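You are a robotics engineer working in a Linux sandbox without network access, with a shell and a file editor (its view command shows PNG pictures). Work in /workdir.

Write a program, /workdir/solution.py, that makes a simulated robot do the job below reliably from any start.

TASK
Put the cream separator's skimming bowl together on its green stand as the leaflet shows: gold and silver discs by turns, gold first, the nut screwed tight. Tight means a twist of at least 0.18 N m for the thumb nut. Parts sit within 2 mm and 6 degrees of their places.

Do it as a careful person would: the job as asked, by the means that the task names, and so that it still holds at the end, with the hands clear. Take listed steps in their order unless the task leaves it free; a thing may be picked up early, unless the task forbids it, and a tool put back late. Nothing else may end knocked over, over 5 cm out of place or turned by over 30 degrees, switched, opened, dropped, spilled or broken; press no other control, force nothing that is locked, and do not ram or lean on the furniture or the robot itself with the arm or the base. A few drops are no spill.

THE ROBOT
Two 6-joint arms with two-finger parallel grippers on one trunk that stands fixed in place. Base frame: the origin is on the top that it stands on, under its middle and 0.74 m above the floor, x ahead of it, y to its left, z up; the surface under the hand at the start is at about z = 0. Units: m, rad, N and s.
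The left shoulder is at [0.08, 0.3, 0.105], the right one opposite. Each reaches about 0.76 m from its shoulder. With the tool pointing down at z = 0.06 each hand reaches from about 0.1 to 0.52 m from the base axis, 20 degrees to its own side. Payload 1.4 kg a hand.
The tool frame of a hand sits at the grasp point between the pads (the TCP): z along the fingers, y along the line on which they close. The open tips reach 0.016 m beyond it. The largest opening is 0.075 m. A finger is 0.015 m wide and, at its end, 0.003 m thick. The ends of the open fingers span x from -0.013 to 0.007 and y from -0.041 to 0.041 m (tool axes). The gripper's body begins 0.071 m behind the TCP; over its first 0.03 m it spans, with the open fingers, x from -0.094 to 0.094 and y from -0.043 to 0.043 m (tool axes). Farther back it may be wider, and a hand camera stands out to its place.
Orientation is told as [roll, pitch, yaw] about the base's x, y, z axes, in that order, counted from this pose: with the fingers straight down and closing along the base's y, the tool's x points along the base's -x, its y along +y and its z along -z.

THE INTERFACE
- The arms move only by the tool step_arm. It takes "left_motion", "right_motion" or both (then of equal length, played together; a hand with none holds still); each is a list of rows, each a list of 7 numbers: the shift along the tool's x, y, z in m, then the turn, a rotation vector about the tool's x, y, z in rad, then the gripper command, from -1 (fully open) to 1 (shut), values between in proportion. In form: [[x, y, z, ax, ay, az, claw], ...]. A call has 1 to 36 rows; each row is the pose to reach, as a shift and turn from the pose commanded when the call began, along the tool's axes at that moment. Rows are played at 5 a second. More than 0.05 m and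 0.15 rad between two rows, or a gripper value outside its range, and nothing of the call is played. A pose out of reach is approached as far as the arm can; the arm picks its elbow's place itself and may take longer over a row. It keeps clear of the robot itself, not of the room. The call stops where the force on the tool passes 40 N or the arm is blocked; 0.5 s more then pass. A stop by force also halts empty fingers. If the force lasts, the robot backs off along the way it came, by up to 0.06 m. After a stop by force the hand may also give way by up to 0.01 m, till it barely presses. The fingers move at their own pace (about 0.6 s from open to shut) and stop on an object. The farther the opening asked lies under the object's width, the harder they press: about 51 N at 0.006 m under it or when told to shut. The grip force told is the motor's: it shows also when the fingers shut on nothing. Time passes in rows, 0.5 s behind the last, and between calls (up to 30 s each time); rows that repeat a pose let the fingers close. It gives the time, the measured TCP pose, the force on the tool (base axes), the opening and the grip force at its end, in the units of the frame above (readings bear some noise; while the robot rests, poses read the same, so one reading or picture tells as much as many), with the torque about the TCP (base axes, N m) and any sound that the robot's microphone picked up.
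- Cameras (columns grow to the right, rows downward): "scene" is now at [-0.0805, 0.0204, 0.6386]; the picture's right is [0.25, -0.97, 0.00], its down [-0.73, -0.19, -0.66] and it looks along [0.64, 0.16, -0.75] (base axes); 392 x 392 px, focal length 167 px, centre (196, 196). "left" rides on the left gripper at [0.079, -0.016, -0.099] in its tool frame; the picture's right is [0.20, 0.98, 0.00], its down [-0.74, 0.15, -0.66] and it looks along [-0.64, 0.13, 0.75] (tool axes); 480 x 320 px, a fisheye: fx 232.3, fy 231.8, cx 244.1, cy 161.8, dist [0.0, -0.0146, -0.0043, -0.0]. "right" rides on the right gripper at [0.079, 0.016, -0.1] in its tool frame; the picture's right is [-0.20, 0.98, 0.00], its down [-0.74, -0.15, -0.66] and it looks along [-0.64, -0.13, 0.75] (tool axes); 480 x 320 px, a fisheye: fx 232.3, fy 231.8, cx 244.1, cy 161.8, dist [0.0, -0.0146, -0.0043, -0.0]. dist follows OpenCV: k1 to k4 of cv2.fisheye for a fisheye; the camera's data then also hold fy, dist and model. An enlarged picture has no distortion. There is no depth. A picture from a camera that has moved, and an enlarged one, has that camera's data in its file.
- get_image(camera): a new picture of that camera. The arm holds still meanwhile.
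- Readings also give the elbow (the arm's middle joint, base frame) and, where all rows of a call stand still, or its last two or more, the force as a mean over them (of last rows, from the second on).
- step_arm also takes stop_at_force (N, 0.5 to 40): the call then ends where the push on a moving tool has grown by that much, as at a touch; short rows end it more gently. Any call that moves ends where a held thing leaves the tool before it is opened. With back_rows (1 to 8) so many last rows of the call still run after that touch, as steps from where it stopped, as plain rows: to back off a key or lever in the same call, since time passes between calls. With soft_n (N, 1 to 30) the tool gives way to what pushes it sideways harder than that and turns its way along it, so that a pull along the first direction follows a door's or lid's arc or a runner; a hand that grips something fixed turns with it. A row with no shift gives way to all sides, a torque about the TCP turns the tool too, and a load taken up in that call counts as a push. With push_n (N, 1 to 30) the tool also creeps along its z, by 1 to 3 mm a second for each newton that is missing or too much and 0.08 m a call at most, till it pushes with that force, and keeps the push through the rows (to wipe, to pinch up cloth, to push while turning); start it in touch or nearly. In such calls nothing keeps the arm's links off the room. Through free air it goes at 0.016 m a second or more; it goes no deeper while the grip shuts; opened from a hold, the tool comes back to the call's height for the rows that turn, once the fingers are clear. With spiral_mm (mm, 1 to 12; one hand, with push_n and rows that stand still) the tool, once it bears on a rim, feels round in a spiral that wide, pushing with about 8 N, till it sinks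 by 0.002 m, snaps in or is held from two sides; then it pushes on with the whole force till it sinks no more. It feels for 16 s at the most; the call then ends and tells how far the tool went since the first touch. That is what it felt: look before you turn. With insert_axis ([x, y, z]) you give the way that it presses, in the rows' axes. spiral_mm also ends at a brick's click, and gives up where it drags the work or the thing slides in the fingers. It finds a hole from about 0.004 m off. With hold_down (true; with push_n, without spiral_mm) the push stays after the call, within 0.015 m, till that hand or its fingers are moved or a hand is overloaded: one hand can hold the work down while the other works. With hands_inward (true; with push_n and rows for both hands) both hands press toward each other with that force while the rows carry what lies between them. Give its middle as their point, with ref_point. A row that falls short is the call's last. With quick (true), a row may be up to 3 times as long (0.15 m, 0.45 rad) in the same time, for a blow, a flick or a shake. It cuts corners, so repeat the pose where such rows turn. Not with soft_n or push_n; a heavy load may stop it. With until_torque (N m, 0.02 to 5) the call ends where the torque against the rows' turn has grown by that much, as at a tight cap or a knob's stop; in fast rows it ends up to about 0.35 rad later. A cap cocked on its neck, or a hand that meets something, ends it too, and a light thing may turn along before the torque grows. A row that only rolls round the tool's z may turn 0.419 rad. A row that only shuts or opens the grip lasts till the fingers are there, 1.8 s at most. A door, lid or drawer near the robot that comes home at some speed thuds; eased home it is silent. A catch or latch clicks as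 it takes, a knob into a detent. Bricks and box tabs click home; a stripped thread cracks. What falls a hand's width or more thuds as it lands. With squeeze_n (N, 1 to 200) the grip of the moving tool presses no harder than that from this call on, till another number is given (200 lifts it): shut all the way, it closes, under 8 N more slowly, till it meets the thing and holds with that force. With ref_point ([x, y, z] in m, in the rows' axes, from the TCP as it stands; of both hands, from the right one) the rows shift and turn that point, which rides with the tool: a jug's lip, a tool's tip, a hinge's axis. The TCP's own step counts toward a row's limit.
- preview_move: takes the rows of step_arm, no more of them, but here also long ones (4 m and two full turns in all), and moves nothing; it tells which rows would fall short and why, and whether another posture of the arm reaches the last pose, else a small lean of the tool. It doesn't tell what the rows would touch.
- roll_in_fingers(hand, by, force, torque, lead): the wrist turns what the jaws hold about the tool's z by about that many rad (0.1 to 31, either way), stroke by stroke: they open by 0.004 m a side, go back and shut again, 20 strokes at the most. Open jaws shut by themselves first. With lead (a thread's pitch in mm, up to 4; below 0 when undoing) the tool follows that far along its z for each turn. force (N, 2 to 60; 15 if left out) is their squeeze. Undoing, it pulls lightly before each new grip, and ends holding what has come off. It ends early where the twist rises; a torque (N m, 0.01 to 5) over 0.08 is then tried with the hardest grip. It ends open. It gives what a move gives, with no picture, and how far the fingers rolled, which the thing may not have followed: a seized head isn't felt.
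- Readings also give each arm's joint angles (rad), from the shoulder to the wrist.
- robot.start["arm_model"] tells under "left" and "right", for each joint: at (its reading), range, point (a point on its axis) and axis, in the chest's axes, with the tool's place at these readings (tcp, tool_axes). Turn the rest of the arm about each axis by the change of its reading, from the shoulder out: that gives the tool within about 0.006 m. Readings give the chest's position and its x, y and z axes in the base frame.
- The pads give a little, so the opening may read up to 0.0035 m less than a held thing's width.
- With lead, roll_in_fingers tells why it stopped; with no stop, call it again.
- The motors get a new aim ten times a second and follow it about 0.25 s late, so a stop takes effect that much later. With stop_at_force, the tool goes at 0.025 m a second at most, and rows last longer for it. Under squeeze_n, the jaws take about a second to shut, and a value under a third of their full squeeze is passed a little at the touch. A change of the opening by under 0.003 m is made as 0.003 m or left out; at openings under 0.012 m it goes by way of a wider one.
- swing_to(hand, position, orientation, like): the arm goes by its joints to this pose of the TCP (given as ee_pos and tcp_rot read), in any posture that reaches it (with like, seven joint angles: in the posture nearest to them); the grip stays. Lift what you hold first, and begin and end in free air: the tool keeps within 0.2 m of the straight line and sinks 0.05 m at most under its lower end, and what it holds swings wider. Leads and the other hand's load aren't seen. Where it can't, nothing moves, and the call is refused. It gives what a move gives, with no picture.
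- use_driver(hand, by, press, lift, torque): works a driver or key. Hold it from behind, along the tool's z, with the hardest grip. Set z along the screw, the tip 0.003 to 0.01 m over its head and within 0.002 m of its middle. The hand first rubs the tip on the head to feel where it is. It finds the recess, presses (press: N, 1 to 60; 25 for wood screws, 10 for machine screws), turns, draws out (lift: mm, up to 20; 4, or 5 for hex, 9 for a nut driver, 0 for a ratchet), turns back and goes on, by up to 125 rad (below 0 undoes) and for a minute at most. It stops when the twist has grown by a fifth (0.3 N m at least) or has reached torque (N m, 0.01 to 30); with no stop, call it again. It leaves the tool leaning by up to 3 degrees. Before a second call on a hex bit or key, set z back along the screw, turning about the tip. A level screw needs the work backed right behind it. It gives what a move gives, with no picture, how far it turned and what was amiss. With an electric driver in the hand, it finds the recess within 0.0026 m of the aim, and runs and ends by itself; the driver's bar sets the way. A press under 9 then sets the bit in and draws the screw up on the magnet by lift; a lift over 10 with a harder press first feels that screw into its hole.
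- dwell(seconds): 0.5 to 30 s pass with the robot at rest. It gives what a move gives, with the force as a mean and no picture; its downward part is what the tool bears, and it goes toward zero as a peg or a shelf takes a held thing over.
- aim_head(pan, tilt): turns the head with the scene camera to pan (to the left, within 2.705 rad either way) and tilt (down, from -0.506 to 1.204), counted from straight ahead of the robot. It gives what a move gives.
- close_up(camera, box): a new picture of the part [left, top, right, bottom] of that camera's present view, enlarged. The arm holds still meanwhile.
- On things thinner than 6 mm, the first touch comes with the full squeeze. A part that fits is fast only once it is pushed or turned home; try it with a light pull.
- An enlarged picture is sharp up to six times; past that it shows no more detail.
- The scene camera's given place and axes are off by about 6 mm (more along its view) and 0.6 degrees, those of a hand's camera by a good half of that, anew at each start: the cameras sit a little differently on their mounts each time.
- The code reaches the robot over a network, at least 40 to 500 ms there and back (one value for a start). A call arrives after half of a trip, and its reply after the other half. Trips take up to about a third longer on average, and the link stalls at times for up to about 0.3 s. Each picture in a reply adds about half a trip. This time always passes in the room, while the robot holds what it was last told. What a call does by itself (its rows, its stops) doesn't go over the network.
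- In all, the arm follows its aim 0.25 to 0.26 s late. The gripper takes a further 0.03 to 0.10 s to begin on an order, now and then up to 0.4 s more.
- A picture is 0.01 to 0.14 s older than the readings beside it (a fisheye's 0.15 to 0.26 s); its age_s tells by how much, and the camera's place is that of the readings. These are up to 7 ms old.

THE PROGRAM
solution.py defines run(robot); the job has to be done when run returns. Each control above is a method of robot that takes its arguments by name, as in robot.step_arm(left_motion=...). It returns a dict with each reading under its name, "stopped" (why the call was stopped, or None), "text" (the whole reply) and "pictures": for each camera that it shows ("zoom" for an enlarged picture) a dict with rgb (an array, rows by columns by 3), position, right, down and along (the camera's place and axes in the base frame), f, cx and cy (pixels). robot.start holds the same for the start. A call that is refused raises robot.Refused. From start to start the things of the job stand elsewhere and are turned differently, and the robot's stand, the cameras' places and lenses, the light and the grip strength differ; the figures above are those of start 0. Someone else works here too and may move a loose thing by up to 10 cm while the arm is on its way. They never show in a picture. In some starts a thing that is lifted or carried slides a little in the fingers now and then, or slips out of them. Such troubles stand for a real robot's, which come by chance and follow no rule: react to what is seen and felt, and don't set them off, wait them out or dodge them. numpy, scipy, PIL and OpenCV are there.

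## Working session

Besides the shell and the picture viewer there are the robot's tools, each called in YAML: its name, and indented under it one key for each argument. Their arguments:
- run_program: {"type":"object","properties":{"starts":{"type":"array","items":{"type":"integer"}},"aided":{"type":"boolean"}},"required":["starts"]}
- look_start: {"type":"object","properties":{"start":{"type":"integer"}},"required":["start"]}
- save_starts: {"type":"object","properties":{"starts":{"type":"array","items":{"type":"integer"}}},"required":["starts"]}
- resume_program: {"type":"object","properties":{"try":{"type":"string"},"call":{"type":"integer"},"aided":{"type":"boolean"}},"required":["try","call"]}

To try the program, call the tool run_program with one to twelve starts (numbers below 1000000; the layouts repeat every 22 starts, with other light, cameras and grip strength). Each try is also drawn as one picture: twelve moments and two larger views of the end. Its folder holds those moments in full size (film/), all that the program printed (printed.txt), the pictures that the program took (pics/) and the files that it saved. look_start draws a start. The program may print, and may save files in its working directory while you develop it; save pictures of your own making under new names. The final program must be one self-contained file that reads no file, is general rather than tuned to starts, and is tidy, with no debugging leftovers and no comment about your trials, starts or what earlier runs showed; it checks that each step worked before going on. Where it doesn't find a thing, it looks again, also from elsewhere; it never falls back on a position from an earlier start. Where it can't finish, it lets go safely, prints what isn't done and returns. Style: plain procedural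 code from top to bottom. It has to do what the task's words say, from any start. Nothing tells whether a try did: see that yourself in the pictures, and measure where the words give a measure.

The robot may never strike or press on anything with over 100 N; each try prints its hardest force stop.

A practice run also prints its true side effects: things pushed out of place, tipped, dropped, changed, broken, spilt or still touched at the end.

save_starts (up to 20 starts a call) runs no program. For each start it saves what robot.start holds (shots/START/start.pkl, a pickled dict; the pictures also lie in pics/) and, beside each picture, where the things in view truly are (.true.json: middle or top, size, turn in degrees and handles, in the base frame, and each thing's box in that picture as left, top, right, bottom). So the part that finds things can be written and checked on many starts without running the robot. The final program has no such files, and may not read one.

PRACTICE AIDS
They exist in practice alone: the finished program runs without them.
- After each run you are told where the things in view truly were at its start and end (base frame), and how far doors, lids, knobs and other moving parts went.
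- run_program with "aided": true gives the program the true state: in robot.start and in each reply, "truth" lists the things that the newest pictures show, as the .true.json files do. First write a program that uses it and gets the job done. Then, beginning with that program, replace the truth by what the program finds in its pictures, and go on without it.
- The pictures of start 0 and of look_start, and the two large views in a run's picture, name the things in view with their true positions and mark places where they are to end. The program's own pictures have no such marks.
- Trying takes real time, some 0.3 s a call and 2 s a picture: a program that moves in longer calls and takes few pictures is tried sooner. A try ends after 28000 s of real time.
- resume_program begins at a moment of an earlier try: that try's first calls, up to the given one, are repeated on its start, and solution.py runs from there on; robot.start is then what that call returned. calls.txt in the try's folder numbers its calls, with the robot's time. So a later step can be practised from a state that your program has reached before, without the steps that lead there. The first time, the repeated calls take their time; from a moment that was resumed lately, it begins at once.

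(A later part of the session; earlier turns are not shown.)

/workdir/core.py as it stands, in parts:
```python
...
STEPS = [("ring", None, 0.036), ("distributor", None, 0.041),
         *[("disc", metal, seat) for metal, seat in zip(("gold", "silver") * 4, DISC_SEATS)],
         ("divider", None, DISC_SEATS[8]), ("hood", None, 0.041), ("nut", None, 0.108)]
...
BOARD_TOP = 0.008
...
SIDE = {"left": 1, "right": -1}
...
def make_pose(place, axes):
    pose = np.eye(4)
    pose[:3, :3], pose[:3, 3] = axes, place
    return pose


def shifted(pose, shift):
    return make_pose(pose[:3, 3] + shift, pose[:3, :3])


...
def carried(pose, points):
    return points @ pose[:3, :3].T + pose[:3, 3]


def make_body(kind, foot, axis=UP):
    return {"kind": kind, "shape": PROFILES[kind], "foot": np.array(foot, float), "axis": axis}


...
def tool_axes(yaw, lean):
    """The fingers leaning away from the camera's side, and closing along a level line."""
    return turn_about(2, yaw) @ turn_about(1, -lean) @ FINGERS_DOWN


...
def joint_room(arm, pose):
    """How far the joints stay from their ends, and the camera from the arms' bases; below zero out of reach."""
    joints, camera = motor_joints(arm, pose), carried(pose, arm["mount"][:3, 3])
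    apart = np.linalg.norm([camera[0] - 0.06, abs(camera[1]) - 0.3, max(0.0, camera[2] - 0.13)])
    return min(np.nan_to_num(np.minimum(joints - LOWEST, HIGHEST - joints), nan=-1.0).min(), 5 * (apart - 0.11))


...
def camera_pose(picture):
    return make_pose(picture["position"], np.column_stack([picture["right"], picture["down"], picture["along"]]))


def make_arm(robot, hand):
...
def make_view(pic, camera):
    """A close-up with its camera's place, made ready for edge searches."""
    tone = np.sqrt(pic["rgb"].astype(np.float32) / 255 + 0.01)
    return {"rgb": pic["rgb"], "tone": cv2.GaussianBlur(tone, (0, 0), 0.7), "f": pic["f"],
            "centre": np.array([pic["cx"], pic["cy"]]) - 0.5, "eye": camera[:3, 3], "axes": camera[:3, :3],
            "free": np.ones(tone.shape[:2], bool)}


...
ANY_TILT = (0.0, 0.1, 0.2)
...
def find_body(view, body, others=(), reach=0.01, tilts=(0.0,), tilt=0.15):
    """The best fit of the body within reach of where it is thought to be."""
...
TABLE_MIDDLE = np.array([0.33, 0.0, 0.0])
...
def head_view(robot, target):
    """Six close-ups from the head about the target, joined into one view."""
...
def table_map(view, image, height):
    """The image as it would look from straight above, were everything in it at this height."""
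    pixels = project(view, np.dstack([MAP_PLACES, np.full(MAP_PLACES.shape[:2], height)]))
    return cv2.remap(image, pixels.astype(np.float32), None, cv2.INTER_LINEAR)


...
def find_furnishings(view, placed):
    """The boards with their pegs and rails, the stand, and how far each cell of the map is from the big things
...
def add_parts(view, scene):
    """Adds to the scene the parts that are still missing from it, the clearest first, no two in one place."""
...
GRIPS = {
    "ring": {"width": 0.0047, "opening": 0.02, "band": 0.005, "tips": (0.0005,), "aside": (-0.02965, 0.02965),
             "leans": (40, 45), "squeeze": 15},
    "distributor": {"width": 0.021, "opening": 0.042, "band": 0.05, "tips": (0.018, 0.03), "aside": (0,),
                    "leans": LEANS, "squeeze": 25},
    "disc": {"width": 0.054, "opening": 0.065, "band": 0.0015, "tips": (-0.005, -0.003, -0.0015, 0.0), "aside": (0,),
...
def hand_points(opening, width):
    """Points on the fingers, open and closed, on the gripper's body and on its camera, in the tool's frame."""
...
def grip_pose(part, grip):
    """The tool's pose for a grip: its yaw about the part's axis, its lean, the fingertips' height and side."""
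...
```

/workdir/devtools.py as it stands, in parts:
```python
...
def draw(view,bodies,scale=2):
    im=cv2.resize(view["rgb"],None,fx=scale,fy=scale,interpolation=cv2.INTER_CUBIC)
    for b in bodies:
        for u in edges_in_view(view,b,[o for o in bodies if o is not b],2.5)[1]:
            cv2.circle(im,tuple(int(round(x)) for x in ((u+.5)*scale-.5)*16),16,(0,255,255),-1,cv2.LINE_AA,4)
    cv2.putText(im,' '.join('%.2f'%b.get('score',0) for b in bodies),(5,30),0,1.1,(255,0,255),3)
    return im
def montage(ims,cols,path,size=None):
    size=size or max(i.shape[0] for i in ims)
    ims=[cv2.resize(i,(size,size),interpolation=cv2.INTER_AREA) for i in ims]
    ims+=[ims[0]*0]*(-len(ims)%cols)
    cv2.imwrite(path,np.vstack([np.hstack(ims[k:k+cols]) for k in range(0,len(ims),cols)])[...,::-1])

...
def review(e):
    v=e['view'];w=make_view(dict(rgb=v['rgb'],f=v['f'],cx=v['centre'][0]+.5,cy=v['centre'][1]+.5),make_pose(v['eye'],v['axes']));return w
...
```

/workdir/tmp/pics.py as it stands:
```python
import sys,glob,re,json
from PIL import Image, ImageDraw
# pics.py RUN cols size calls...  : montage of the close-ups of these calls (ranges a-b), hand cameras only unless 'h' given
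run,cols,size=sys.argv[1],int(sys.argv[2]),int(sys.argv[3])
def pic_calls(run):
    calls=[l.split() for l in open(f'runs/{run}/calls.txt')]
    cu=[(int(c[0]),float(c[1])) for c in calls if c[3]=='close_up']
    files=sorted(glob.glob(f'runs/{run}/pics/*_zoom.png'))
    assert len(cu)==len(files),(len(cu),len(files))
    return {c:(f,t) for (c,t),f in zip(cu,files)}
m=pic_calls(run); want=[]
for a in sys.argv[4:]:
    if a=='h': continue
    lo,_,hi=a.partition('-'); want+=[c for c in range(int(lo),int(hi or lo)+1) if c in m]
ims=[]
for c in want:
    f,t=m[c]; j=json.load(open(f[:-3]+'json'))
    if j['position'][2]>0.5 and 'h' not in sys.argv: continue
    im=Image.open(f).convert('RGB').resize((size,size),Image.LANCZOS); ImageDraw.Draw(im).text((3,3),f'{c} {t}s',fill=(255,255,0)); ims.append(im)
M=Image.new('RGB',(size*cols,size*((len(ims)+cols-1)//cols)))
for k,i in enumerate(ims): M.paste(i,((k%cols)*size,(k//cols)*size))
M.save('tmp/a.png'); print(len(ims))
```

View /workdir/tmp/a.png

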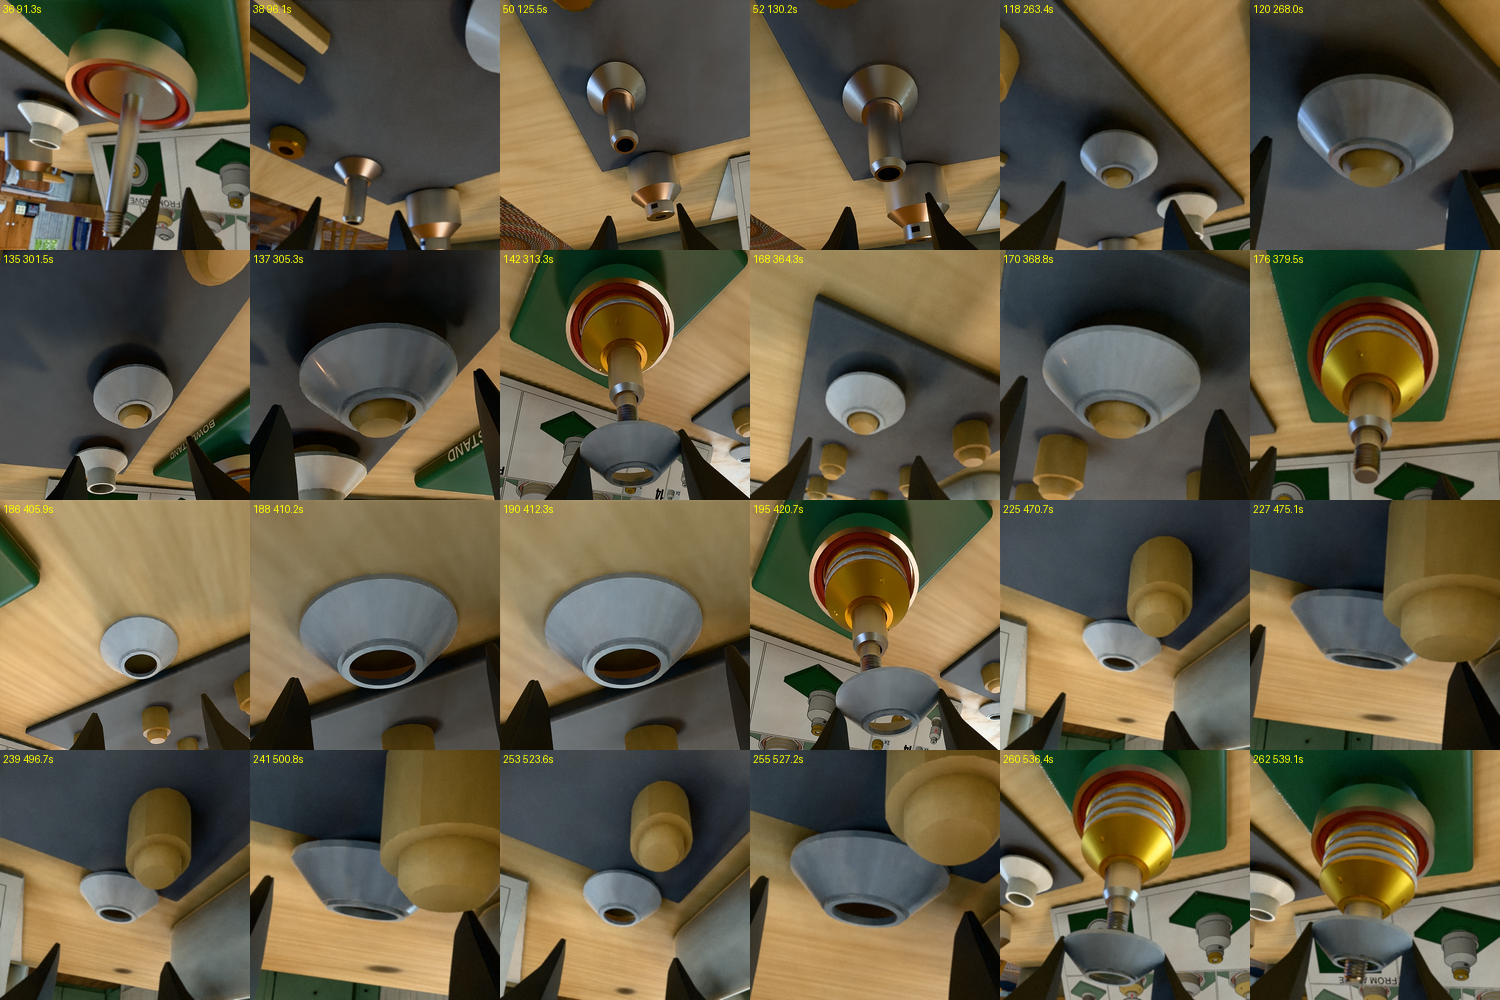

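```bash
cd /workdir && cat lg.sh; for r in 019_start30 021_start51; do echo == $r; grep -n -B9 "TROUBLE" runs/$r/log.txt | cut -c1-170 | tail -34; done; cat devtools.py | head -120
```

```text
#!/bin/bash
# lg.sh run [grep pattern]
grep -v -E "STATE|TEXT stopped" runs/$1/log.txt | grep -E "${2:-.}" | sed -E 's/ F \[[^]]*\]//; s/  +/ /g; s/\[ /[/g; s/ \]/]/g' | cut -c1-${3:-170}
== 019_start30
3-[5 7.0] v2 tips L score 54.4 shift [-2.   3.4 -2.2]
4-[7 10.4] v3 tips L score 56.0 shift [-2.   3.4 -2.2]
5-[9 13.8] v4 tips L score 52.9 shift [-1.7  3.2 -2.1]
6-[11 18.6] v5 tips R score 87.3 shift [4.3 3.2 1.4]
7-[13 22.3] v6 tips R score 83.5 shift [4.3 3.2 1.4]
8-[21 27.9] v7 parts
9-[21 27.9] PART L w75.0 g0 F [1.2, 0.9, -1.5] lag [0.5 0.1 1.1] kind ring None foot [ 291.9 -201.3   17. ] tilt 0.0 grip [-75.2  45.    0.5 -29.6] merit 3.3
10-[21 27.9] STATE
11-[23 45.8] v8 sight L ring 0.44 d [ -9.6 -17.1  17.2] ax [-2.5 -7. ]
12:[23 45.8] TROUBLE L w20.4 g0 F [-3.1, 4.6, 0.7] lag [ 0.4 -3.  -0.8] text the ring is not where it was
--
88-[118 236.3] PART L w63.8 g0 F [0.8, -0.7, -2.5] lag [-0.7  0.4  0.6] kind disc silver foot [ 380.6 -110.6   18. ] tilt 0.0 grip [-52.  20.  -5.   0.] merit 2.1
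89-[118 236.3] STATE
90-[120 242.5] v39 sight L disc 0.86 d [-11.   -2.6   0.3] ax [-0.4  0.7]
91-[122 245.8] v40 sight L disc 0.79 d [-0.8  0.7  0.3] ax [-0.3  0.7]
92-[122 245.8] miss L w63.8 g0 F [5.3, -7.7, 0.8] lag [ 1.2 -2.5  2.5] miss [-0.6  0.4]
93-[123 248.1] down L w63.8 g0 F [-1.1, 1.7, -2.1] lag [ 1.4 -2.6  2.9] err [ 0.6 -0.1  0.8  2.7  0.   2.1]
94-[124 250.2] shut L w51.9 g16 F [1.2, -1.0, 1.4] lag [ 0.2 -0.  -0.9]
95-[125 252.9] STOPPED stopped in row 3 (left hand): the held thing left the tool; the commanded pose is now the measured one
96-[125 252.9] TEXT stopped in row 3 (left hand): the held thing left the tool; the commanded pose is now the measured one
97:[125 252.9] TROUBLE L w22.6 g0 F [0.3, -1.0, 0.1] lag [0. 0. 0.] text stopped in row 3 (left hand): the held thing left the tool; the commanded pose is now the measure
== 021_start51
114-[140 256.0] PART L w63.7 g0 F [-4.9, 2.4, -2.4] lag [-0.8 -0.1 -1.4] kind disc gold foot [225.4 363.8   6.6] tilt 14.2 grip [111.1  35.    0.    0. ] merit -0.4
115-[140 256.0] STATE
116-[142 263.6] v47 sight L disc 0.77 d [4.8 0.9 1.9] ax [-12.7   2.8]
117-[144 267.1] v48 sight L disc 0.74 d [ 0.7  0.2 -0. ] ax [-12.5   2.6]
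118-[144 267.1] miss L w63.7 g0 F [1.2, -1.2, 2.1] lag [-0.4 -1.4 -1.2] miss [-0.2 -0.2]
119-[145 269.0] down L w63.4 g0 F [-1.7, -3.2, 18.6] lag [ 2.3 -1.9 -3.4] err [-2.6  1.6 -1.8 -5.4  2.2  8. ]
120-[146 270.7] shut L w52.5 g16 F [0.3, -2.6, 16.6] lag [ 4.3 -2.2 -2.9]
121-[147 273.3] STOPPED stopped in row 4 (left hand): the held thing left the tool; the commanded pose is now the measured one
122-[147 273.3] TEXT stopped in row 4 (left hand): the held thing left the tool; the commanded pose is now the measured one
123:[147 273.3] TROUBLE L w21.6 g0 F [-0.3, -0.8, -0.2] lag [0. 0. 0.] text stopped in row 4 (left hand): the held thing left the tool; the commanded pose is now the meas
import json,glob,pickle,time
import numpy as np, cv2
import core
from core import *
KIND={'plain disc':'disc','studded disc':'disc','dividing disc':'divider','distributor':'distributor','bowl hood':'hood','thumb nut':'nut','rubber ring':'ring','bowl stand':'stand'}
def truth_of(s):
    T={}
    for f in glob.glob(f'/workdir/shots/{s}/pics/*.true.json'):
        j=json.load(open(f));j=j['things'] if isinstance(j,dict) else j
        for o in j: T[(o['name'],tuple(o['centre']))]=o
    return list(T.values())
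PEGS={'disc board':[(x,y) for x in(-.09,0,.09) for y in(-.045,.045)],'hood board':[(x,.086) for x in(-.09,0,.09)]}
def scene_from_truth(T):
    S=dict(parts=[],pegs=[],blocks=[],walls=[])
    for o in T:
        if o['name'] in PEGS:
            a=np.radians(o['yaw']+90);R=turn_about(2,a);c=np.array([*o['centre'][:2],BOARD_TOP])
            S['blocks'].append(dict(middle=c[:2],yaw=a,size=np.array([o['size'][1],o['size'][0],BOARD_TOP])))
            S['pegs']+=[make_body('peg',c+R@[*p,0]) for p in PEGS[o['name']]]
            if o['name']=='hood board':
                for y in(-.016,.008): S['blocks'].append(dict(middle=(c+R@[-.09,y,0])[:2],yaw=a,size=np.array([.085,.006,.017])))
    boards=[b for b in S['blocks'] if b['size'][0]>.2]
    for o in T:
        if o['name']=='bowl stand':
            S['stand']=make_body('stand',[*o['centre'][:2],0]);S['blocks'].append(dict(middle=np.array(o['centre'][:2]),yaw=np.radians(o['yaw']),size=np.array([.15,.11,.01])))
        elif o['name'] in KIND:
            k=KIND[o['name']];H=max(p[1] for p in PROFILES[k])*1e-3;c=np.array(o['centre']);ax=UP
            if o['tilt']>2:
                best=None
                for b in boards:
                    R=turn_about(2,b['yaw'])[:2,:2];l=(c[:2]-b['middle'])@R;e=np.abs(l)-b['size'][:2]/2
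                    d=np.sign(l)*(np.maximum(e,0) if (e>0).all() else (e==e.max()))
                    if best is None or abs(e.max())<best[0]: best=abs(e.max()),unit(R@d)
                t=np.radians(o['tilt']);ax=np.array([*(best[1]*np.sin(t)),np.cos(t)])
            b=make_body(k,c-ax*H/2,ax);b['colour']={'plain disc':'silver','studded disc':'gold'}.get(o['name']);b['name']=o['name']
            low=b['foot'][2]-PROFILES[k][1][0]*1e-3*np.sin(tilt_of(b));lv=np.array([0,.008,.017 if k=='ring' else .018])
            b['foot'][2]+=lv[np.abs(lv-low).argmin()]-low
            S['parts'].append(b)
    return S
def draw(view,bodies,scale=2):
    im=cv2.resize(view["rgb"],None,fx=scale,fy=scale,interpolation=cv2.INTER_CUBIC)
    for b in bodies:
        for u in edges_in_view(view,b,[o for o in bodies if o is not b],2.5)[1]:
            cv2.circle(im,tuple(int(round(x)) for x in ((u+.5)*scale-.5)*16),16,(0,255,255),-1,cv2.LINE_AA,4)
    cv2.putText(im,' '.join('%.2f'%b.get('score',0) for b in bodies),(5,30),0,1.1,(255,0,255),3)
    return im
def montage(ims,cols,path,size=None):
    size=size or max(i.shape[0] for i in ims)
    ims=[cv2.resize(i,(size,size),interpolation=cv2.INTER_AREA) for i in ims]
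    ims+=[ims[0]*0]*(-len(ims)%cols)
    cv2.imwrite(path,np.vstack([np.hstack(ims[k:k+cols]) for k in range(0,len(ims),cols)])[...,::-1])

class Spy:
    """logs every call"""
    def __init__(s,robot):
        s.r=robot;s.start=robot.start;s.Refused=robot.Refused;s.calls=[];s.views=[];s.n=0;s.last=robot.start;s.truth=robot.start.get('truth');s.pic=None
        s.f=open('log.txt','w');core.trace=s.trace;core.snap=s.snap;core.keep=s.keep;s.t0=time.process_time()
    def __getattr__(s,name):
        def call(**k):
            r=getattr(s.r,name)(**k);s.n+=1
            s.calls.append((name,k,{a:b for a,b in r.items() if a!='pictures'}))
            if 'clock' in r and name!='close_up': s.last=r
            if r.get('truth'): s.truth=r['truth']
            if r.get('stopped'): s.say('STOPPED',r['stopped'])
            if 'out of reach' in r['text'] and name!='preview_move': s.say('REACH',[l for l in r['text'].splitlines() if 'out of reach' in l])
            extra=[l for l in r['text'].splitlines() if not l.startswith(('clock','left','right','chest','head','pictures','truth','zoom')) and l.strip()]
            if extra and name!='close_up': s.say('TEXT',' | '.join(extra)[:300])
            return r
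        return call
    def say(s,*a): print(f"[{s.n} {s.last.get('clock')}]",*a,file=s.f,flush=True)
    def trace(s,tag,arm=None,view=None,bodies=(),guess=None,**k):
        o=[tag]
        if tag in('PART','TROUBLE'): s.save(False)
        if arm:
            h=arm['hand'];o+=[h[0].upper()]
            if view is None:
                o+=['w%.1f g%.0f'%(arm['width']*1e3,arm['force']),'F',s.last.get(h+'_contact_force'),'lag',np.round((arm['aim']-pose_at(h,arm['joints']))[:3,3]*1e3,1)]
        for b in bodies if tag!='parts' or len(bodies)!=14 else ():o+=[b['kind'],'%.2f'%b.get('score',0)]
        if guess is not None: o+=['d',np.round((bodies[-1]['foot']-guess['foot'])*1e3,1),'ax',np.round(np.degrees(bodies[-1]['axis'][:2]),1)]
        for a,b in k.items(): o+=[a,np.round(b,1) if not isinstance(b,str) else b]
        if view is not None:
            o.insert(0,f'v{len(s.views)}')
            s.views.append(dict(tag=tag,n=s.n,view={a:view[a] for a in('rgb','f','centre','eye','axes')},bodies=[{a:c for a,c in b.items() if a not in('source','info')} for b in bodies],guess=guess,truth=s.truth,arm=arm and {a:arm[a] for a in('hand','joints','offsets','mount','aim','width')}))
        s.say(*o)
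    def snap(s,robot,arm,bodies,tag):
        if getattr(s,'snaps',True): s.trace(tag,arm,look(robot,arm,bodies),bodies)
    def nut(s):
        t={o['name']:o for o in s.truth or []};n=t.get('thumb nut',{});return str((n.get('foot_top_z'),n.get('yaw'),s.last.get('left_wrist_torque',[0]*3)[2],s.last.get('right_wrist_torque',[0]*3)[2]))
    def keep(s,state):
        pickle.dump(state,open(f'state{s.n}.pkl','wb'));s.say('STATE')
    def save(s,end=True):
        if not end: return
        s.say('cpu',round(time.process_time()-s.t0,1))
        pickle.dump(dict(calls=s.calls,views=s.views),open('log.pkl','wb'))
def review(e):
    v=e['view'];w=make_view(dict(rgb=v['rgb'],f=v['f'],cx=v['centre'][0]+.5,cy=v['centre'][1]+.5),make_pose(v['eye'],v['axes']));return w
def which_layout(robot):
    p=[o['centre'][:2] for o in robot.start['truth'] if o['name']=='bowl stand'][0]
    return min(range(20),key=lambda s:np.linalg.norm(np.array([o['centre'][:2] for o in truth_of(s) if o['name']=='bowl stand'][0])-p))
```

```bash
cd /workdir && cat tmp/sv2.py; cat tmp/ed.py; grep -n "#dev" src/*.py | cut -c1-190; ls runs; cat build.py
```

```text
import sys;sys.path.insert(0,'/workdir')
from devtools import *
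from multiprocessing import Pool
P=pickle.load(open('tmp/panos.pkl','rb'))
W=['ring','distributor']+['disc']*8+['divider','hood','nut']
def job(s):
    cv2.setNumThreads(1)
    t=time.time();v=review(P[s]);T=scene_from_truth(truth_of(s%22));S=find_furnishings(v,[]);o=[]
    if S is None: return f'{s} none',None
    S.update(parts=[],placed=[],failures=[]);core.trace=lambda *a,**k:0;add_parts(v,S);d0=(S["stand"]["foot"]-T["stand"]["foot"])
    o.append(f'== {s} t{time.time()-t:.1f} n{len(S["parts"])} stand {np.round(d0[:2]*1e3)} '+' '.join('%.2f'%b['score'] for b in S['blocks'] if b['size'][1]>.01))
    for b in S['parts']:
        q=min(T['parts'],key=lambda q:apart(q,b));d=(b['foot']-q['foot']-d0)*1e3;e=np.degrees(np.linalg.norm(b['axis']-q['axis']))
        bad=q['kind']!=b['kind'] or q['colour']!=b['metal']
        if bad or abs(d[2])>1.5 or e>3 or np.linalg.norm(d)>13 or b['score']<.64 or room_at(S,b['foot'])<.06: o.append(f"   {'BAD' if bad else ''} {b['kind']} {b['score']:.2f} d{np.round(d)} z{q['foot'][2]*1e3:.0f} tilt {np.degrees(tilt_of(q)):.0f}/{np.degrees(tilt_of(b)):.0f} err {e:.0f} room {room_at(S,b['foot'])*1e3:.0f}")
    return '\n'.join(o),S
if __name__=='__main__':
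    with Pool(2) as p: R=p.map(job,list(P))
    print('\n'.join(r[0] for r in R));pickle.dump(dict(zip(P,[r[1] for r in R])),open('tmp/scenes.pkl','wb'))
def sub(p,*pairs):
    p='/workdir/src/'+p;s=open(p).read()
    for a,b in pairs:
        assert s.count(a)==1,(p,a,s.count(a))
        s=s.replace(a,b)
    open(p,'w').write(s)
src/d_look.py:68:    trace("tips", arm, view, score=score * 100, shift=shift * 1e3)  #dev
src/e_survey.py:175:    trace("parts", None, view, scene["parts"] + [scene["stand"]])  #dev
src/g_steps.py:44:    trace("shut", arm)  #dev
src/g_steps.py:54:    trace("sight", arm, view, [found], guess=guess)  #dev
src/g_steps.py:76:        trace("miss", arm, miss=miss * 1e3)  #dev
src/g_steps.py:82:    trace("down", arm, err=step_between(goal, tool_pose(arm)) * 1e3)  #dev
src/g_steps.py:98:    trace("both", arm, view, [part, stand], guess=guess)  #dev
src/g_steps.py:114:        trace("line up", arm, miss=miss * 1e3, tilt=np.degrees(part["axis"][:2]), foot=arm["held"]["foot"] * 1e3)  #dev
src/g_steps.py:144:    trace("lowered", arm, err=(tool_pose(arm) - goal)[:3, 3] * 1e3)  #dev
src/g_steps.py:149:            trace("wiggled", arm, err=(tool_pose(arm) - goal)[:3, 3] * 1e3)  #dev
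src/g_steps.py:185:    trace("on stand", arm, view, [part, stand], foot=(found["foot"] - UP * height) * 1e3, tilt=np.degrees(found["axis"][:2]), metal=str(metal_of(view, part)))  #dev
src/g_steps.py:233:        trace("stroke", arm, height=height * 1e3, yaw=np.degrees(yaw_of(arm)), nut=robot.nut())  #dev
src/g_steps.py:256:            trace("tighten", arm, aim=np.degrees(yaw), yaw=np.degrees(yaw_of(arm)), nut=robot.nut())  #dev
src/h_run.py:67:    trace("PART", arm, kind=f"{kind} {part['metal']}", foot=part["foot"] * 1e3, tilt=np.degrees(tilt_of(part)), grip=np.r_[np.degrees(grip[:2]), np.array(grip[2:]) * 1e3] if 
src/h_run.py:91:            trace("TROUBLE", text=f"in {action.__name__}: {trouble}")  #dev
src/h_run.py:100:        keep((scene, arms))  #dev
src/h_run.py:107:            trace("TROUBLE", arm, text=str(trouble))  #dev
002_start1
003_start1
004_start1
005_start0
005_start2
005_start3
005_start7
006_start2
008_start0
008_start2
009_start2
009_start4
010_start2
010_start7
011_start2
012_start2
012_start7
013_start1
013_start10
013_start11
013_start12
013_start15
013_start2
013_start4
013_start5
013_start6
013_start7
013_start8
013_start9
014_start12
014_start9
015_start2
016_start2
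017_start1
017_start15
018_start2
019_start30
019_start34
020_start44
020_start53
021_start25
021_start40
021_start48
021_start51
022_start20
022_start21
022_start24
022_start27
import glob,sys
src=''.join(open(f).read() for f in sorted(glob.glob('/workdir/src/[a-z]_*.py')))
open('/workdir/core.py','w').write(src)
open('/workdir/final.py','w').write(''.join(l for l in src.splitlines(True) if not l.rstrip().endswith('#dev')))
```

```bash
cd /workdir && cat >> devtools.py <<'E'

def pic_calls(run):
    calls=[l.split() for l in open(f'/workdir/runs/{run}/calls.txt')]
    cu=[int(c[0]) for c in calls if c[3]=='close_up']
    files=sorted(glob.glob(f'/workdir/runs/{run}/pics/*_zoom.png'))
    return dict(zip(cu,files))
def load_pic(f):
    j=json.load(open(f[:-3]+'json'));j={k:np.array(v) if isinstance(v,list) else v for k,v in j.items()};j['rgb']=cv2.imread(f)[...,::-1].copy();return j
class Replay:
    """serves the close-ups of an earlier try from a call on"""
    def __init__(s,run,call):
        s.m=pic_calls(run);s.todo=[c for c in s.m if c>=call]
        s.start=dict(pictures={c:load_pic(f'/workdir/runs/{run}/pics/000_{c}.png') for c in('scene','left','right')})
    def aim_head(s,**k): pass
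    def close_up(s,**k): return dict(pictures=dict(zoom=load_pic(s.m[s.todo.pop(0)])))
def pano(run,call): return head_view(Replay(run,call),TABLE_MIDDLE)
def hand_view(run,call):
    p=load_pic(pic_calls(run)[call]);return make_view(p,camera_pose(p))
E
cat > tmp/t1.py <<'E'
import sys;sys.path.insert(0,'/workdir')
from devtools import *
core.trace=lambda *a,**k:0
ims=[]
for call in (188,199,211,225):
    v=pano('022_start20',call);placed=[(k,z) for k,_,z in STEPS[:9]]
    S=find_furnishings(v,placed);S.update(parts=[],placed=placed,failures=[]);add_parts(v,S)
    print(call,[(p['kind'],p['metal'],round(p['score'],2),np.round(p['foot']*1e3).tolist()) for p in S['parts']])
    im=draw(v,S['parts'],1);ims.append(im[150:620,450:1100])
print(im.shape)
cv2.imwrite('tmp/a.png',np.vstack([np.hstack(ims[:2]),np.hstack(ims[2:])])[...,::-1])
E
python tmp/t1.py
```

```text
188 [('divider', None, 0.87, [456.0, -130.0, 18.0]), ('nut', None, 0.87, [350.0, -280.0, 8.0]), ('hood', None, 0.8, [507.0, -293.0, 7.0]), ('disc', 'silver', 0.58, [598.0, -91.0, 0.0])]
199 [('divider', None, 0.87, [456.0, -130.0, 18.0]), ('nut', None, 0.85, [350.0, -280.0, 8.0]), ('hood', None, 0.8, [507.0, -293.0, 7.0]), ('disc', 'silver', 0.58, [554.0, -317.0, 0.0])]
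211 [('nut', None, 0.88, [350.0, -280.0, 8.0]), ('divider', None, 0.87, [456.0, -130.0, 18.0]), ('hood', None, 0.8, [507.0, -293.0, 7.0]), ('disc', 'silver', 0.58, [329.0, -117.0, 8.0])]
225 [('nut', None, 0.88, [350.0, -280.0, 8.0]), ('divider', None, 0.87, [456.0, -130.0, 18.0]), ('hood', None, 0.79, [507.0, -293.0, 7.0]), ('disc', 'silver', 0.58, [554.0, -317.0, 0.0])]
(762, 1146, 3)
```

View /workdir/tmp/a.png

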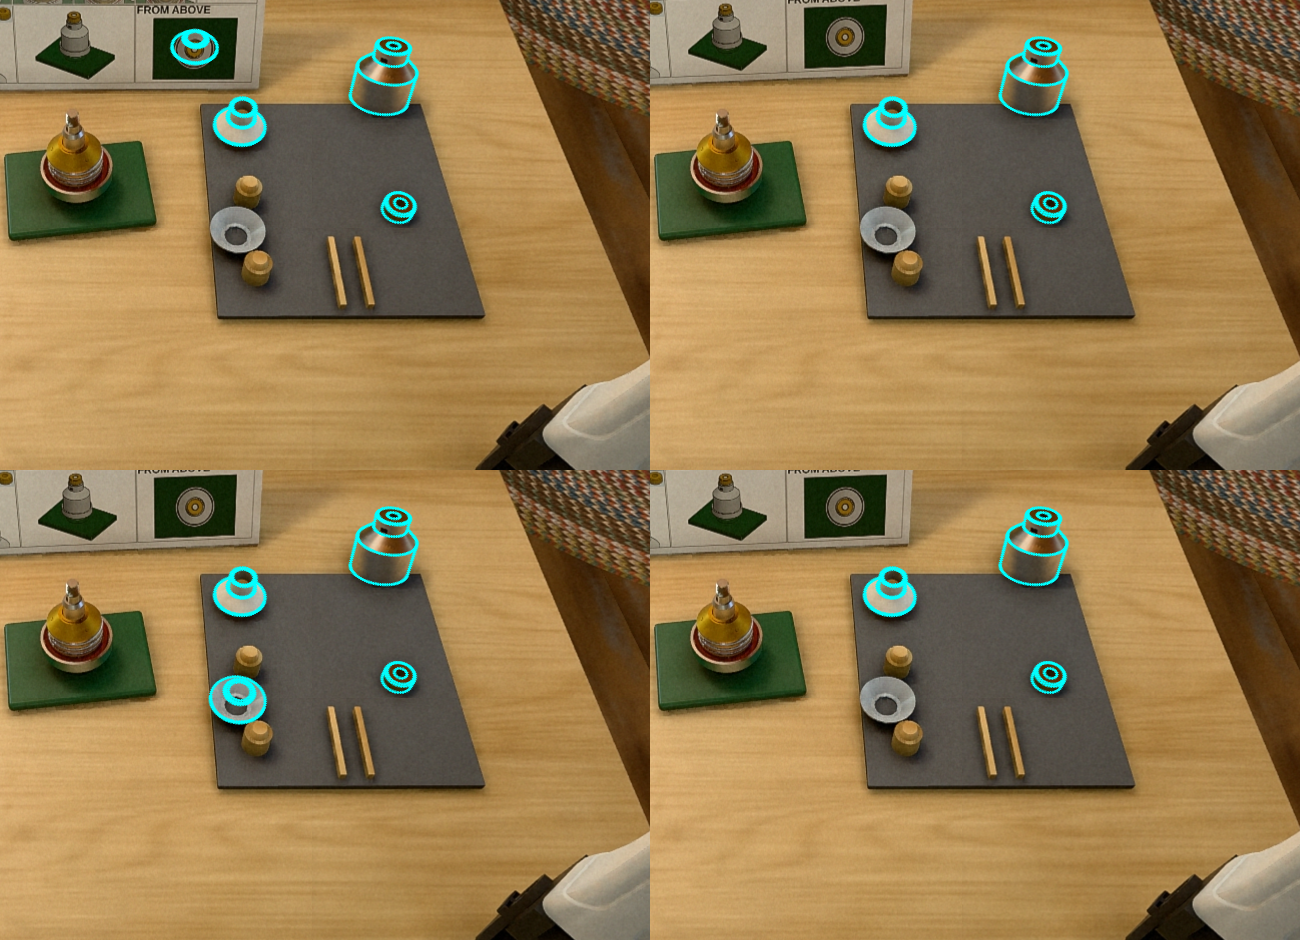

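```bash
cd /workdir && cat > tmp/t2.py <<'E'
import sys;sys.path.insert(0,'/workdir')
from devtools import *
core.trace=lambda *a,**k:0
P=pickle.load(open('tmp/panos.pkl','rb'));print(list(P))
vs=[pano('022_start20',188),pano('022_start21',10),pano('022_start24',10),pano('022_start27',10)]+[review(P[s]) for s in list(P)[:4]]
ims=[]
for v in vs:
    S=find_furnishings(v,[]);m=table_map(v,v['rgb'],BOARD_TOP).copy()
    m[S['room']==0]=m[S['room']==0]//2+np.array([120,0,120],np.uint8)
    ims.append(m[::-1,::-1])
cv2.imwrite('tmp/a.png',np.vstack([np.hstack(ims[k:k+2]) for k in range(0,8,2)])[...,::-1])
E
python tmp/t2.py; python - <<'E'
import json,glob
names=set()
for f in glob.glob('/workdir/shots/*/pics/*.true.json'):
    j=json.load(open(f));j=j['things'] if isinstance(j,dict) else j
    names|={o['name'] for o in j}
print(names)
E
```

```text
[1, 2, 4, 5, 6, 7, 8, 9, 10, 11, 12, 15, 30, 34]
{'rubber ring', 'thumb nut', 'disc board', 'studded disc', 'distributor', 'dividing disc', 'plain disc', 'hood board', 'bowl stand', 'bowl hood'}
```

View /workdir/tmp/a.png

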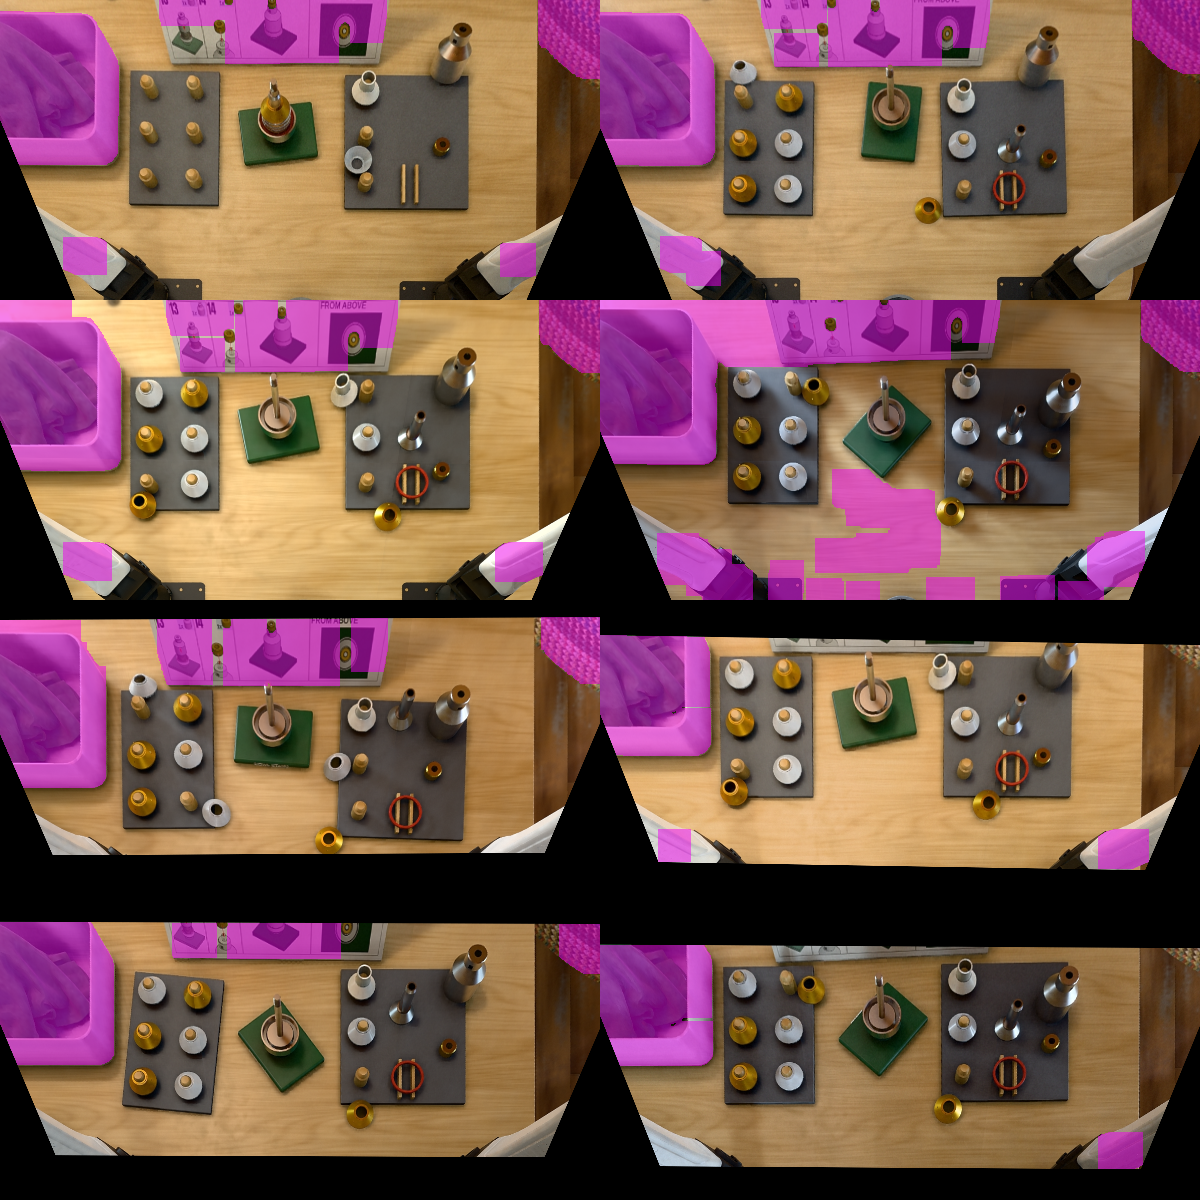

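```bash
cd /workdir
cat > tmp/t3.py <<'E'
import sys;sys.path.insert(0,'/workdir')
from devtools import *
core.trace=lambda *a,**k:0
ims=[]
for run,call,foot,peg in (('022_start20',159,[.321,-.147,.008],[.291,-.124]),('022_start20',161,[.321,-.147,.008],[.291,-.124]),('022_start20',177,[.321,-.147,.008],[.291,-.124]),('022_start20',179,[.321,-.147,.008],[.291,-.124]),
   ('022_start21',225,[.507,.312,.005],[.447,.305]),('022_start21',227,[.507,.312,.005],[.447,.305]),('022_start21',241,[.507,.312,.005],[.447,.305]),('022_start21',255,[.507,.312,.005],[.447,.305])):
    v=hand_view(run,call);g=make_body('disc',foot);p=make_body('peg',[*peg,.008])
    a=find_body(v,g,[],.03,ANY_TILT)
    pg=find_body(v,dict(p,foot=p['foot']+(a['foot']-g['foot'])*[1,1,1]),[],.012,tilt=.03)
    b=find_body(v,g,[pg],.03,ANY_TILT)
    print(call,'without',round(a['score'],2),np.round(a['foot']*1e3,1),np.round(np.degrees(a['axis'][:2]),1),'with',round(b['score'],2),np.round(b['foot']*1e3,1),np.round(np.degrees(b['axis'][:2]),1),'peg',round(pg['score'],2),np.round(pg['foot']*1e3,1),np.round(np.degrees(pg['axis'][:2]),1))
    ims.append(draw(v,[b,pg]))
montage(ims,4,'tmp/a.png',380)
for run in ('022_start20','022_start21','022_start24','022_start27'):
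    view=pano(run,10)
    rgb = cv2.GaussianBlur(view["rgb"], (0, 0), 1.5).astype(np.float32) + 4
    middle = table_map(view, rgb, 0.0)[30:250, 100:500].reshape(-1, 3);middle = middle[middle[:, 0] > 0]
    wood = np.median(middle[middle[:, 2] / middle[:, 0] < np.percentile(middle[:, 2] / middle[:, 0], 40)], axis=0)
    m=table_map(view,rgb/wood,.008);r=m[...,2]/(m[...,0]+1e-6)
    def at(x0,x1,y0,y1):
        a=r[int((x0-.05)/.002):int((x1-.05)/.002),int((y0+.6)/.002):int((y1+.6)/.002)];return np.round(np.percentile(a,[10,50,90]),2)
    print(run,wood,'table',at(.1,.22,-.1,.1),'far',at(.55,.64,.26,.34),'board',at(.4,.47,-.26,-.17),'pan',at(.35,.5,.385,.4),'leaflet',at(.55,.62,0,.2))
E
python tmp/t3.py
```

```text
159 without 0.74 [ 315.4 -157.9   13.7] [-1.   2.4] with 0.84 [ 315.4 -157.9   13.7] [-1.   2.4] peg 0.68 [ 279.9 -135.7   13.6] [-1.4  2.3]
161 without 0.7 [ 314.8 -157.4   13.8] [-0.9  2.4] with 0.85 [ 314.8 -157.4   13.8] [-0.9  2.4] peg 0.59 [ 278.9 -135.1   13.7] [-0.8  2.6]
177 without 0.74 [ 320.  -150.9    4. ] [1.2 2.6] with 0.87 [ 320.1 -150.9    3.9] [1.2 2.6] peg 0.66 [ 283.2 -133.9    5.7] [0.7 2.5]
179 without 0.69 [ 320.5 -149.1    4.1] [1.4 2.7] with 0.87 [ 320.5 -149.1    4.1] [1.4 2.7] peg 0.52 [ 283.8 -132.1    5.2] [0.9 2.4]
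225 without 0.69 [509.8 318.    3.4] [11.4 -3.7] with 0.0 [524.7 354.  -51. ] [ 2.3 -2.2] peg 0.63 [449.5 315.2   7.9] [-0.2 -3. ]
227 without 0.53 [510.8 316.6   2.7] [11.5 -4. ] with 0.69 [510.7 316.6   2.8] [11.5 -3.9] peg 0.49 [448.9 313.1   7.1] [ 1.2 -2.4]
241 without 0.54 [510.8 316.5   3. ] [11.5 -4. ] with 0.7 [510.8 316.5   3. ] [11.5 -4. ] peg 0.49 [448.9 313.    7.3] [ 1.2 -2.4]
255 without 0.66 [509.7 315.4   2.3] [11.5 -3. ] with 0.73 [509.7 315.4   2.3] [11.5 -3. ] peg 0.52 [448.8 312.9   6.9] [ 1.  -1.8]
022_start20 [183.8125  144.51953  85.78125] table [1.01 1.07 1.12] far [0.96 1.   1.81] board [1.75 1.85 1.88] pan [1.91 2.   2.03] leaflet [1.19 1.75 1.79]
022_start21 [176.15625 139.625    89.09375] table [1.   1.06 1.1 ] far [0.98 1.04 1.76] board [1.89 1.95 1.98] pan [1.95 2.02 2.05] leaflet [1.7  1.75 2.53]
022_start24 [204.5586   161.875     95.256836] table [1.06 1.13 1.17] far [1.14 1.19 1.24] board [1.76 1.88 1.91] pan [1.98 2.03 2.08] leaflet [1.44 1.79 1.82]
022_start27 [137.9956   102.47363   61.268066] table [1.36 1.43 1.48] far [1.6  1.63 1.69] board [1.59 1.8  2.23] pan [2.32 2.36 2.44] leaflet [1.86 2.18 2.61]
```

View /workdir/tmp/a.png

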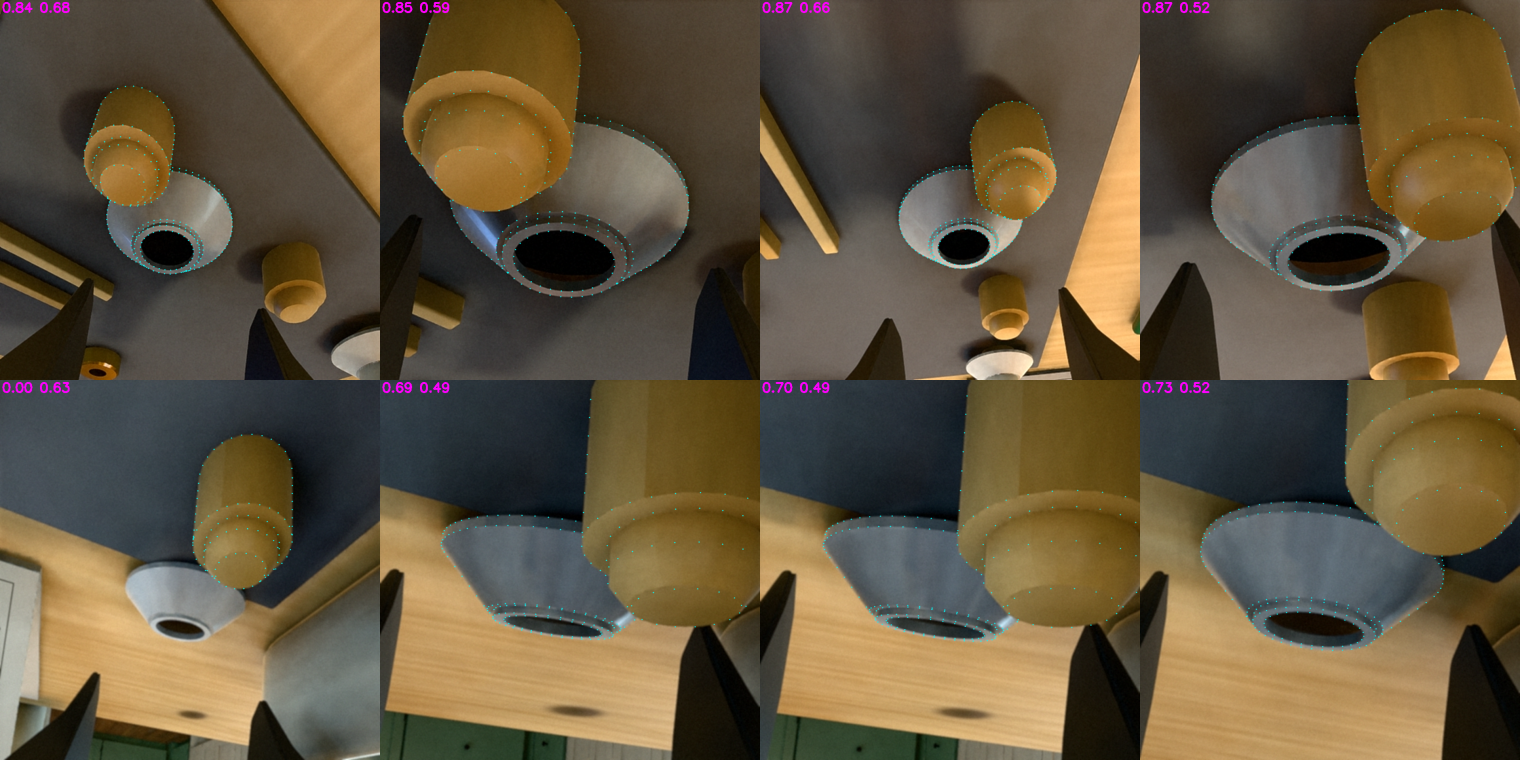

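```bash
cd /workdir && cat > tmp/t4.py <<'E'
import sys;sys.path.insert(0,'/workdir')
from devtools import *
from scipy.spatial.distance import cdist
class R: start=pickle.load(open('shots/0/start.pkl','rb'))
arms=[make_arm(R,h) for h in SIDE]
def rim_rel(beta,z=.001):
    # tool in the part's frame; back direction at beta from the axis, in the x-z plane
    axes=tool_axes(0,beta)
    return make_pose([0,0,z]-axes@[-.001,0,.008],axes)
t=time.time()
turns=Rotation.random(1500,random_state=0).as_matrix()
for kind,beta in (('disc',150),('disc',-150),('distributor',130),('distributor',85),('distributor',-130),('distributor',-85),('hood',110),('hood',-110),('hood',70),('hood',-70),('divider',140),('divider',-140),('divider',96),('divider',-96)):
    A=rim_rel(np.radians(beta),.008 if kind=='hood' else .001);part=make_body(kind,[0,0,0]);res=[]
    pa=carried(A,hand_points(.065,.054))
    for side in(1,-1):
      for lean in (20,35):
        B=grip_pose(part,(side*np.pi/2,np.radians(lean),GRIPS[kind]['tips'][-1 if kind!='disc' else 0],0))
        pb=carried(B,hand_points(GRIPS[kind]['opening'],GRIPS[kind]['width']));gap=cdist(pa,pb).min()
        for place in ([.3,0,.2],[.38,0,.2]):
          for T in turns:
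            M=make_pose(place,T)
            r=joint_room(arms[0],M@A)
            if r<.15: continue
            r=min(r,joint_room(arms[1],M@B),joint_room(arms[1],shifted(M@B,T[:,2]*.06)))
            if r>.1: res.append((r,side,lean,place[0],gap,T[:,2],min(carried(M,pa)[:,2].min(),carried(M,pb)[:,2].min()),(M@A)[:3,2],(M@B)[:3,2]))
    res.sort(key=lambda r:-r[0]);print(kind,beta,len(res),[np.round(x,2 if i!=4 else 3).tolist() for i,x in enumerate(res[0])] if res else '')
print(time.time()-t)
E
python tmp/t4.py
```

```text
disc 150 99 [0.68, 1, 35, 0.38, 0.022, [0.2, -0.86, 0.48], 0.1, [0.25, -0.97, -0.02], [0.39, 0.85, -0.36]]
disc -150 20 [0.35, -1, 20, 0.38, 0.026, [-0.39, -0.91, 0.12], 0.14, [-0.22, -0.9, -0.37], [0.67, 0.74, -0.0]]
distributor 130 142 [0.75, 1, 35, 0.3, 0.03, [0.06, -0.83, 0.56], 0.13, [0.14, -0.95, -0.28], [0.52, 0.75, -0.41]]
distributor 85 216 [0.89, 1, 35, 0.38, 0.011, [-0.02, -0.71, 0.71], 0.18, [0.44, -0.58, -0.69], [0.53, 0.75, -0.39]]
distributor -130 17 [0.42, -1, 20, 0.3, 0.03, [-0.49, -0.82, 0.3], 0.16, [-0.26, -0.82, -0.51], [0.76, 0.62, -0.2]]
distributor -85 41 [0.5, -1, 20, 0.38, 0.032, [-0.8, -0.26, 0.54], 0.15, [0.0, -0.83, -0.56], [0.95, 0.1, -0.28]]
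hood 110 167 [0.92, 1, 35, 0.38, 0.015, [-0.02, -0.71, 0.71], 0.14, [0.41, -0.84, -0.35], [0.53, 0.75, -0.39]]
hood -110 30 [0.46, -1, 20, 0.38, 0.033, [-0.87, -0.37, 0.33], 0.12, [-0.21, -0.86, -0.46], [0.98, 0.17, -0.07]]
hood 70 232 [0.92, 1, 20, 0.38, 0.005, [-0.48, -0.47, 0.74], 0.17, [0.55, -0.66, -0.52], [0.72, 0.49, -0.49]]
hood -70 60 [0.51, -1, 20, 0.38, 0.007, [-0.8, -0.26, 0.54], 0.15, [0.21, -0.71, -0.67], [0.95, 0.1, -0.28]]
divider 140 115 [0.71, 1, 35, 0.3, 0.023, [0.26, -0.88, 0.39], 0.13, [0.16, -0.95, -0.28], [0.34, 0.84, -0.41]]
divider -140 14 [0.34, -1, 20, 0.3, 0.026, [-0.49, -0.82, 0.3], 0.14, [-0.33, -0.87, -0.36], [0.76, 0.62, -0.2]]
divider 96 196 [0.92, 1, 35, 0.38, 0.011, [-0.02, -0.71, 0.71], 0.17, [0.43, -0.71, -0.55], [0.53, 0.75, -0.39]]
divider -96 37 [0.5, -1, 20, 0.38, 0.024, [-0.87, -0.37, 0.33], 0.12, [0.0, -0.82, -0.57], [0.98, 0.17, -0.07]]
6.74494194984436
```

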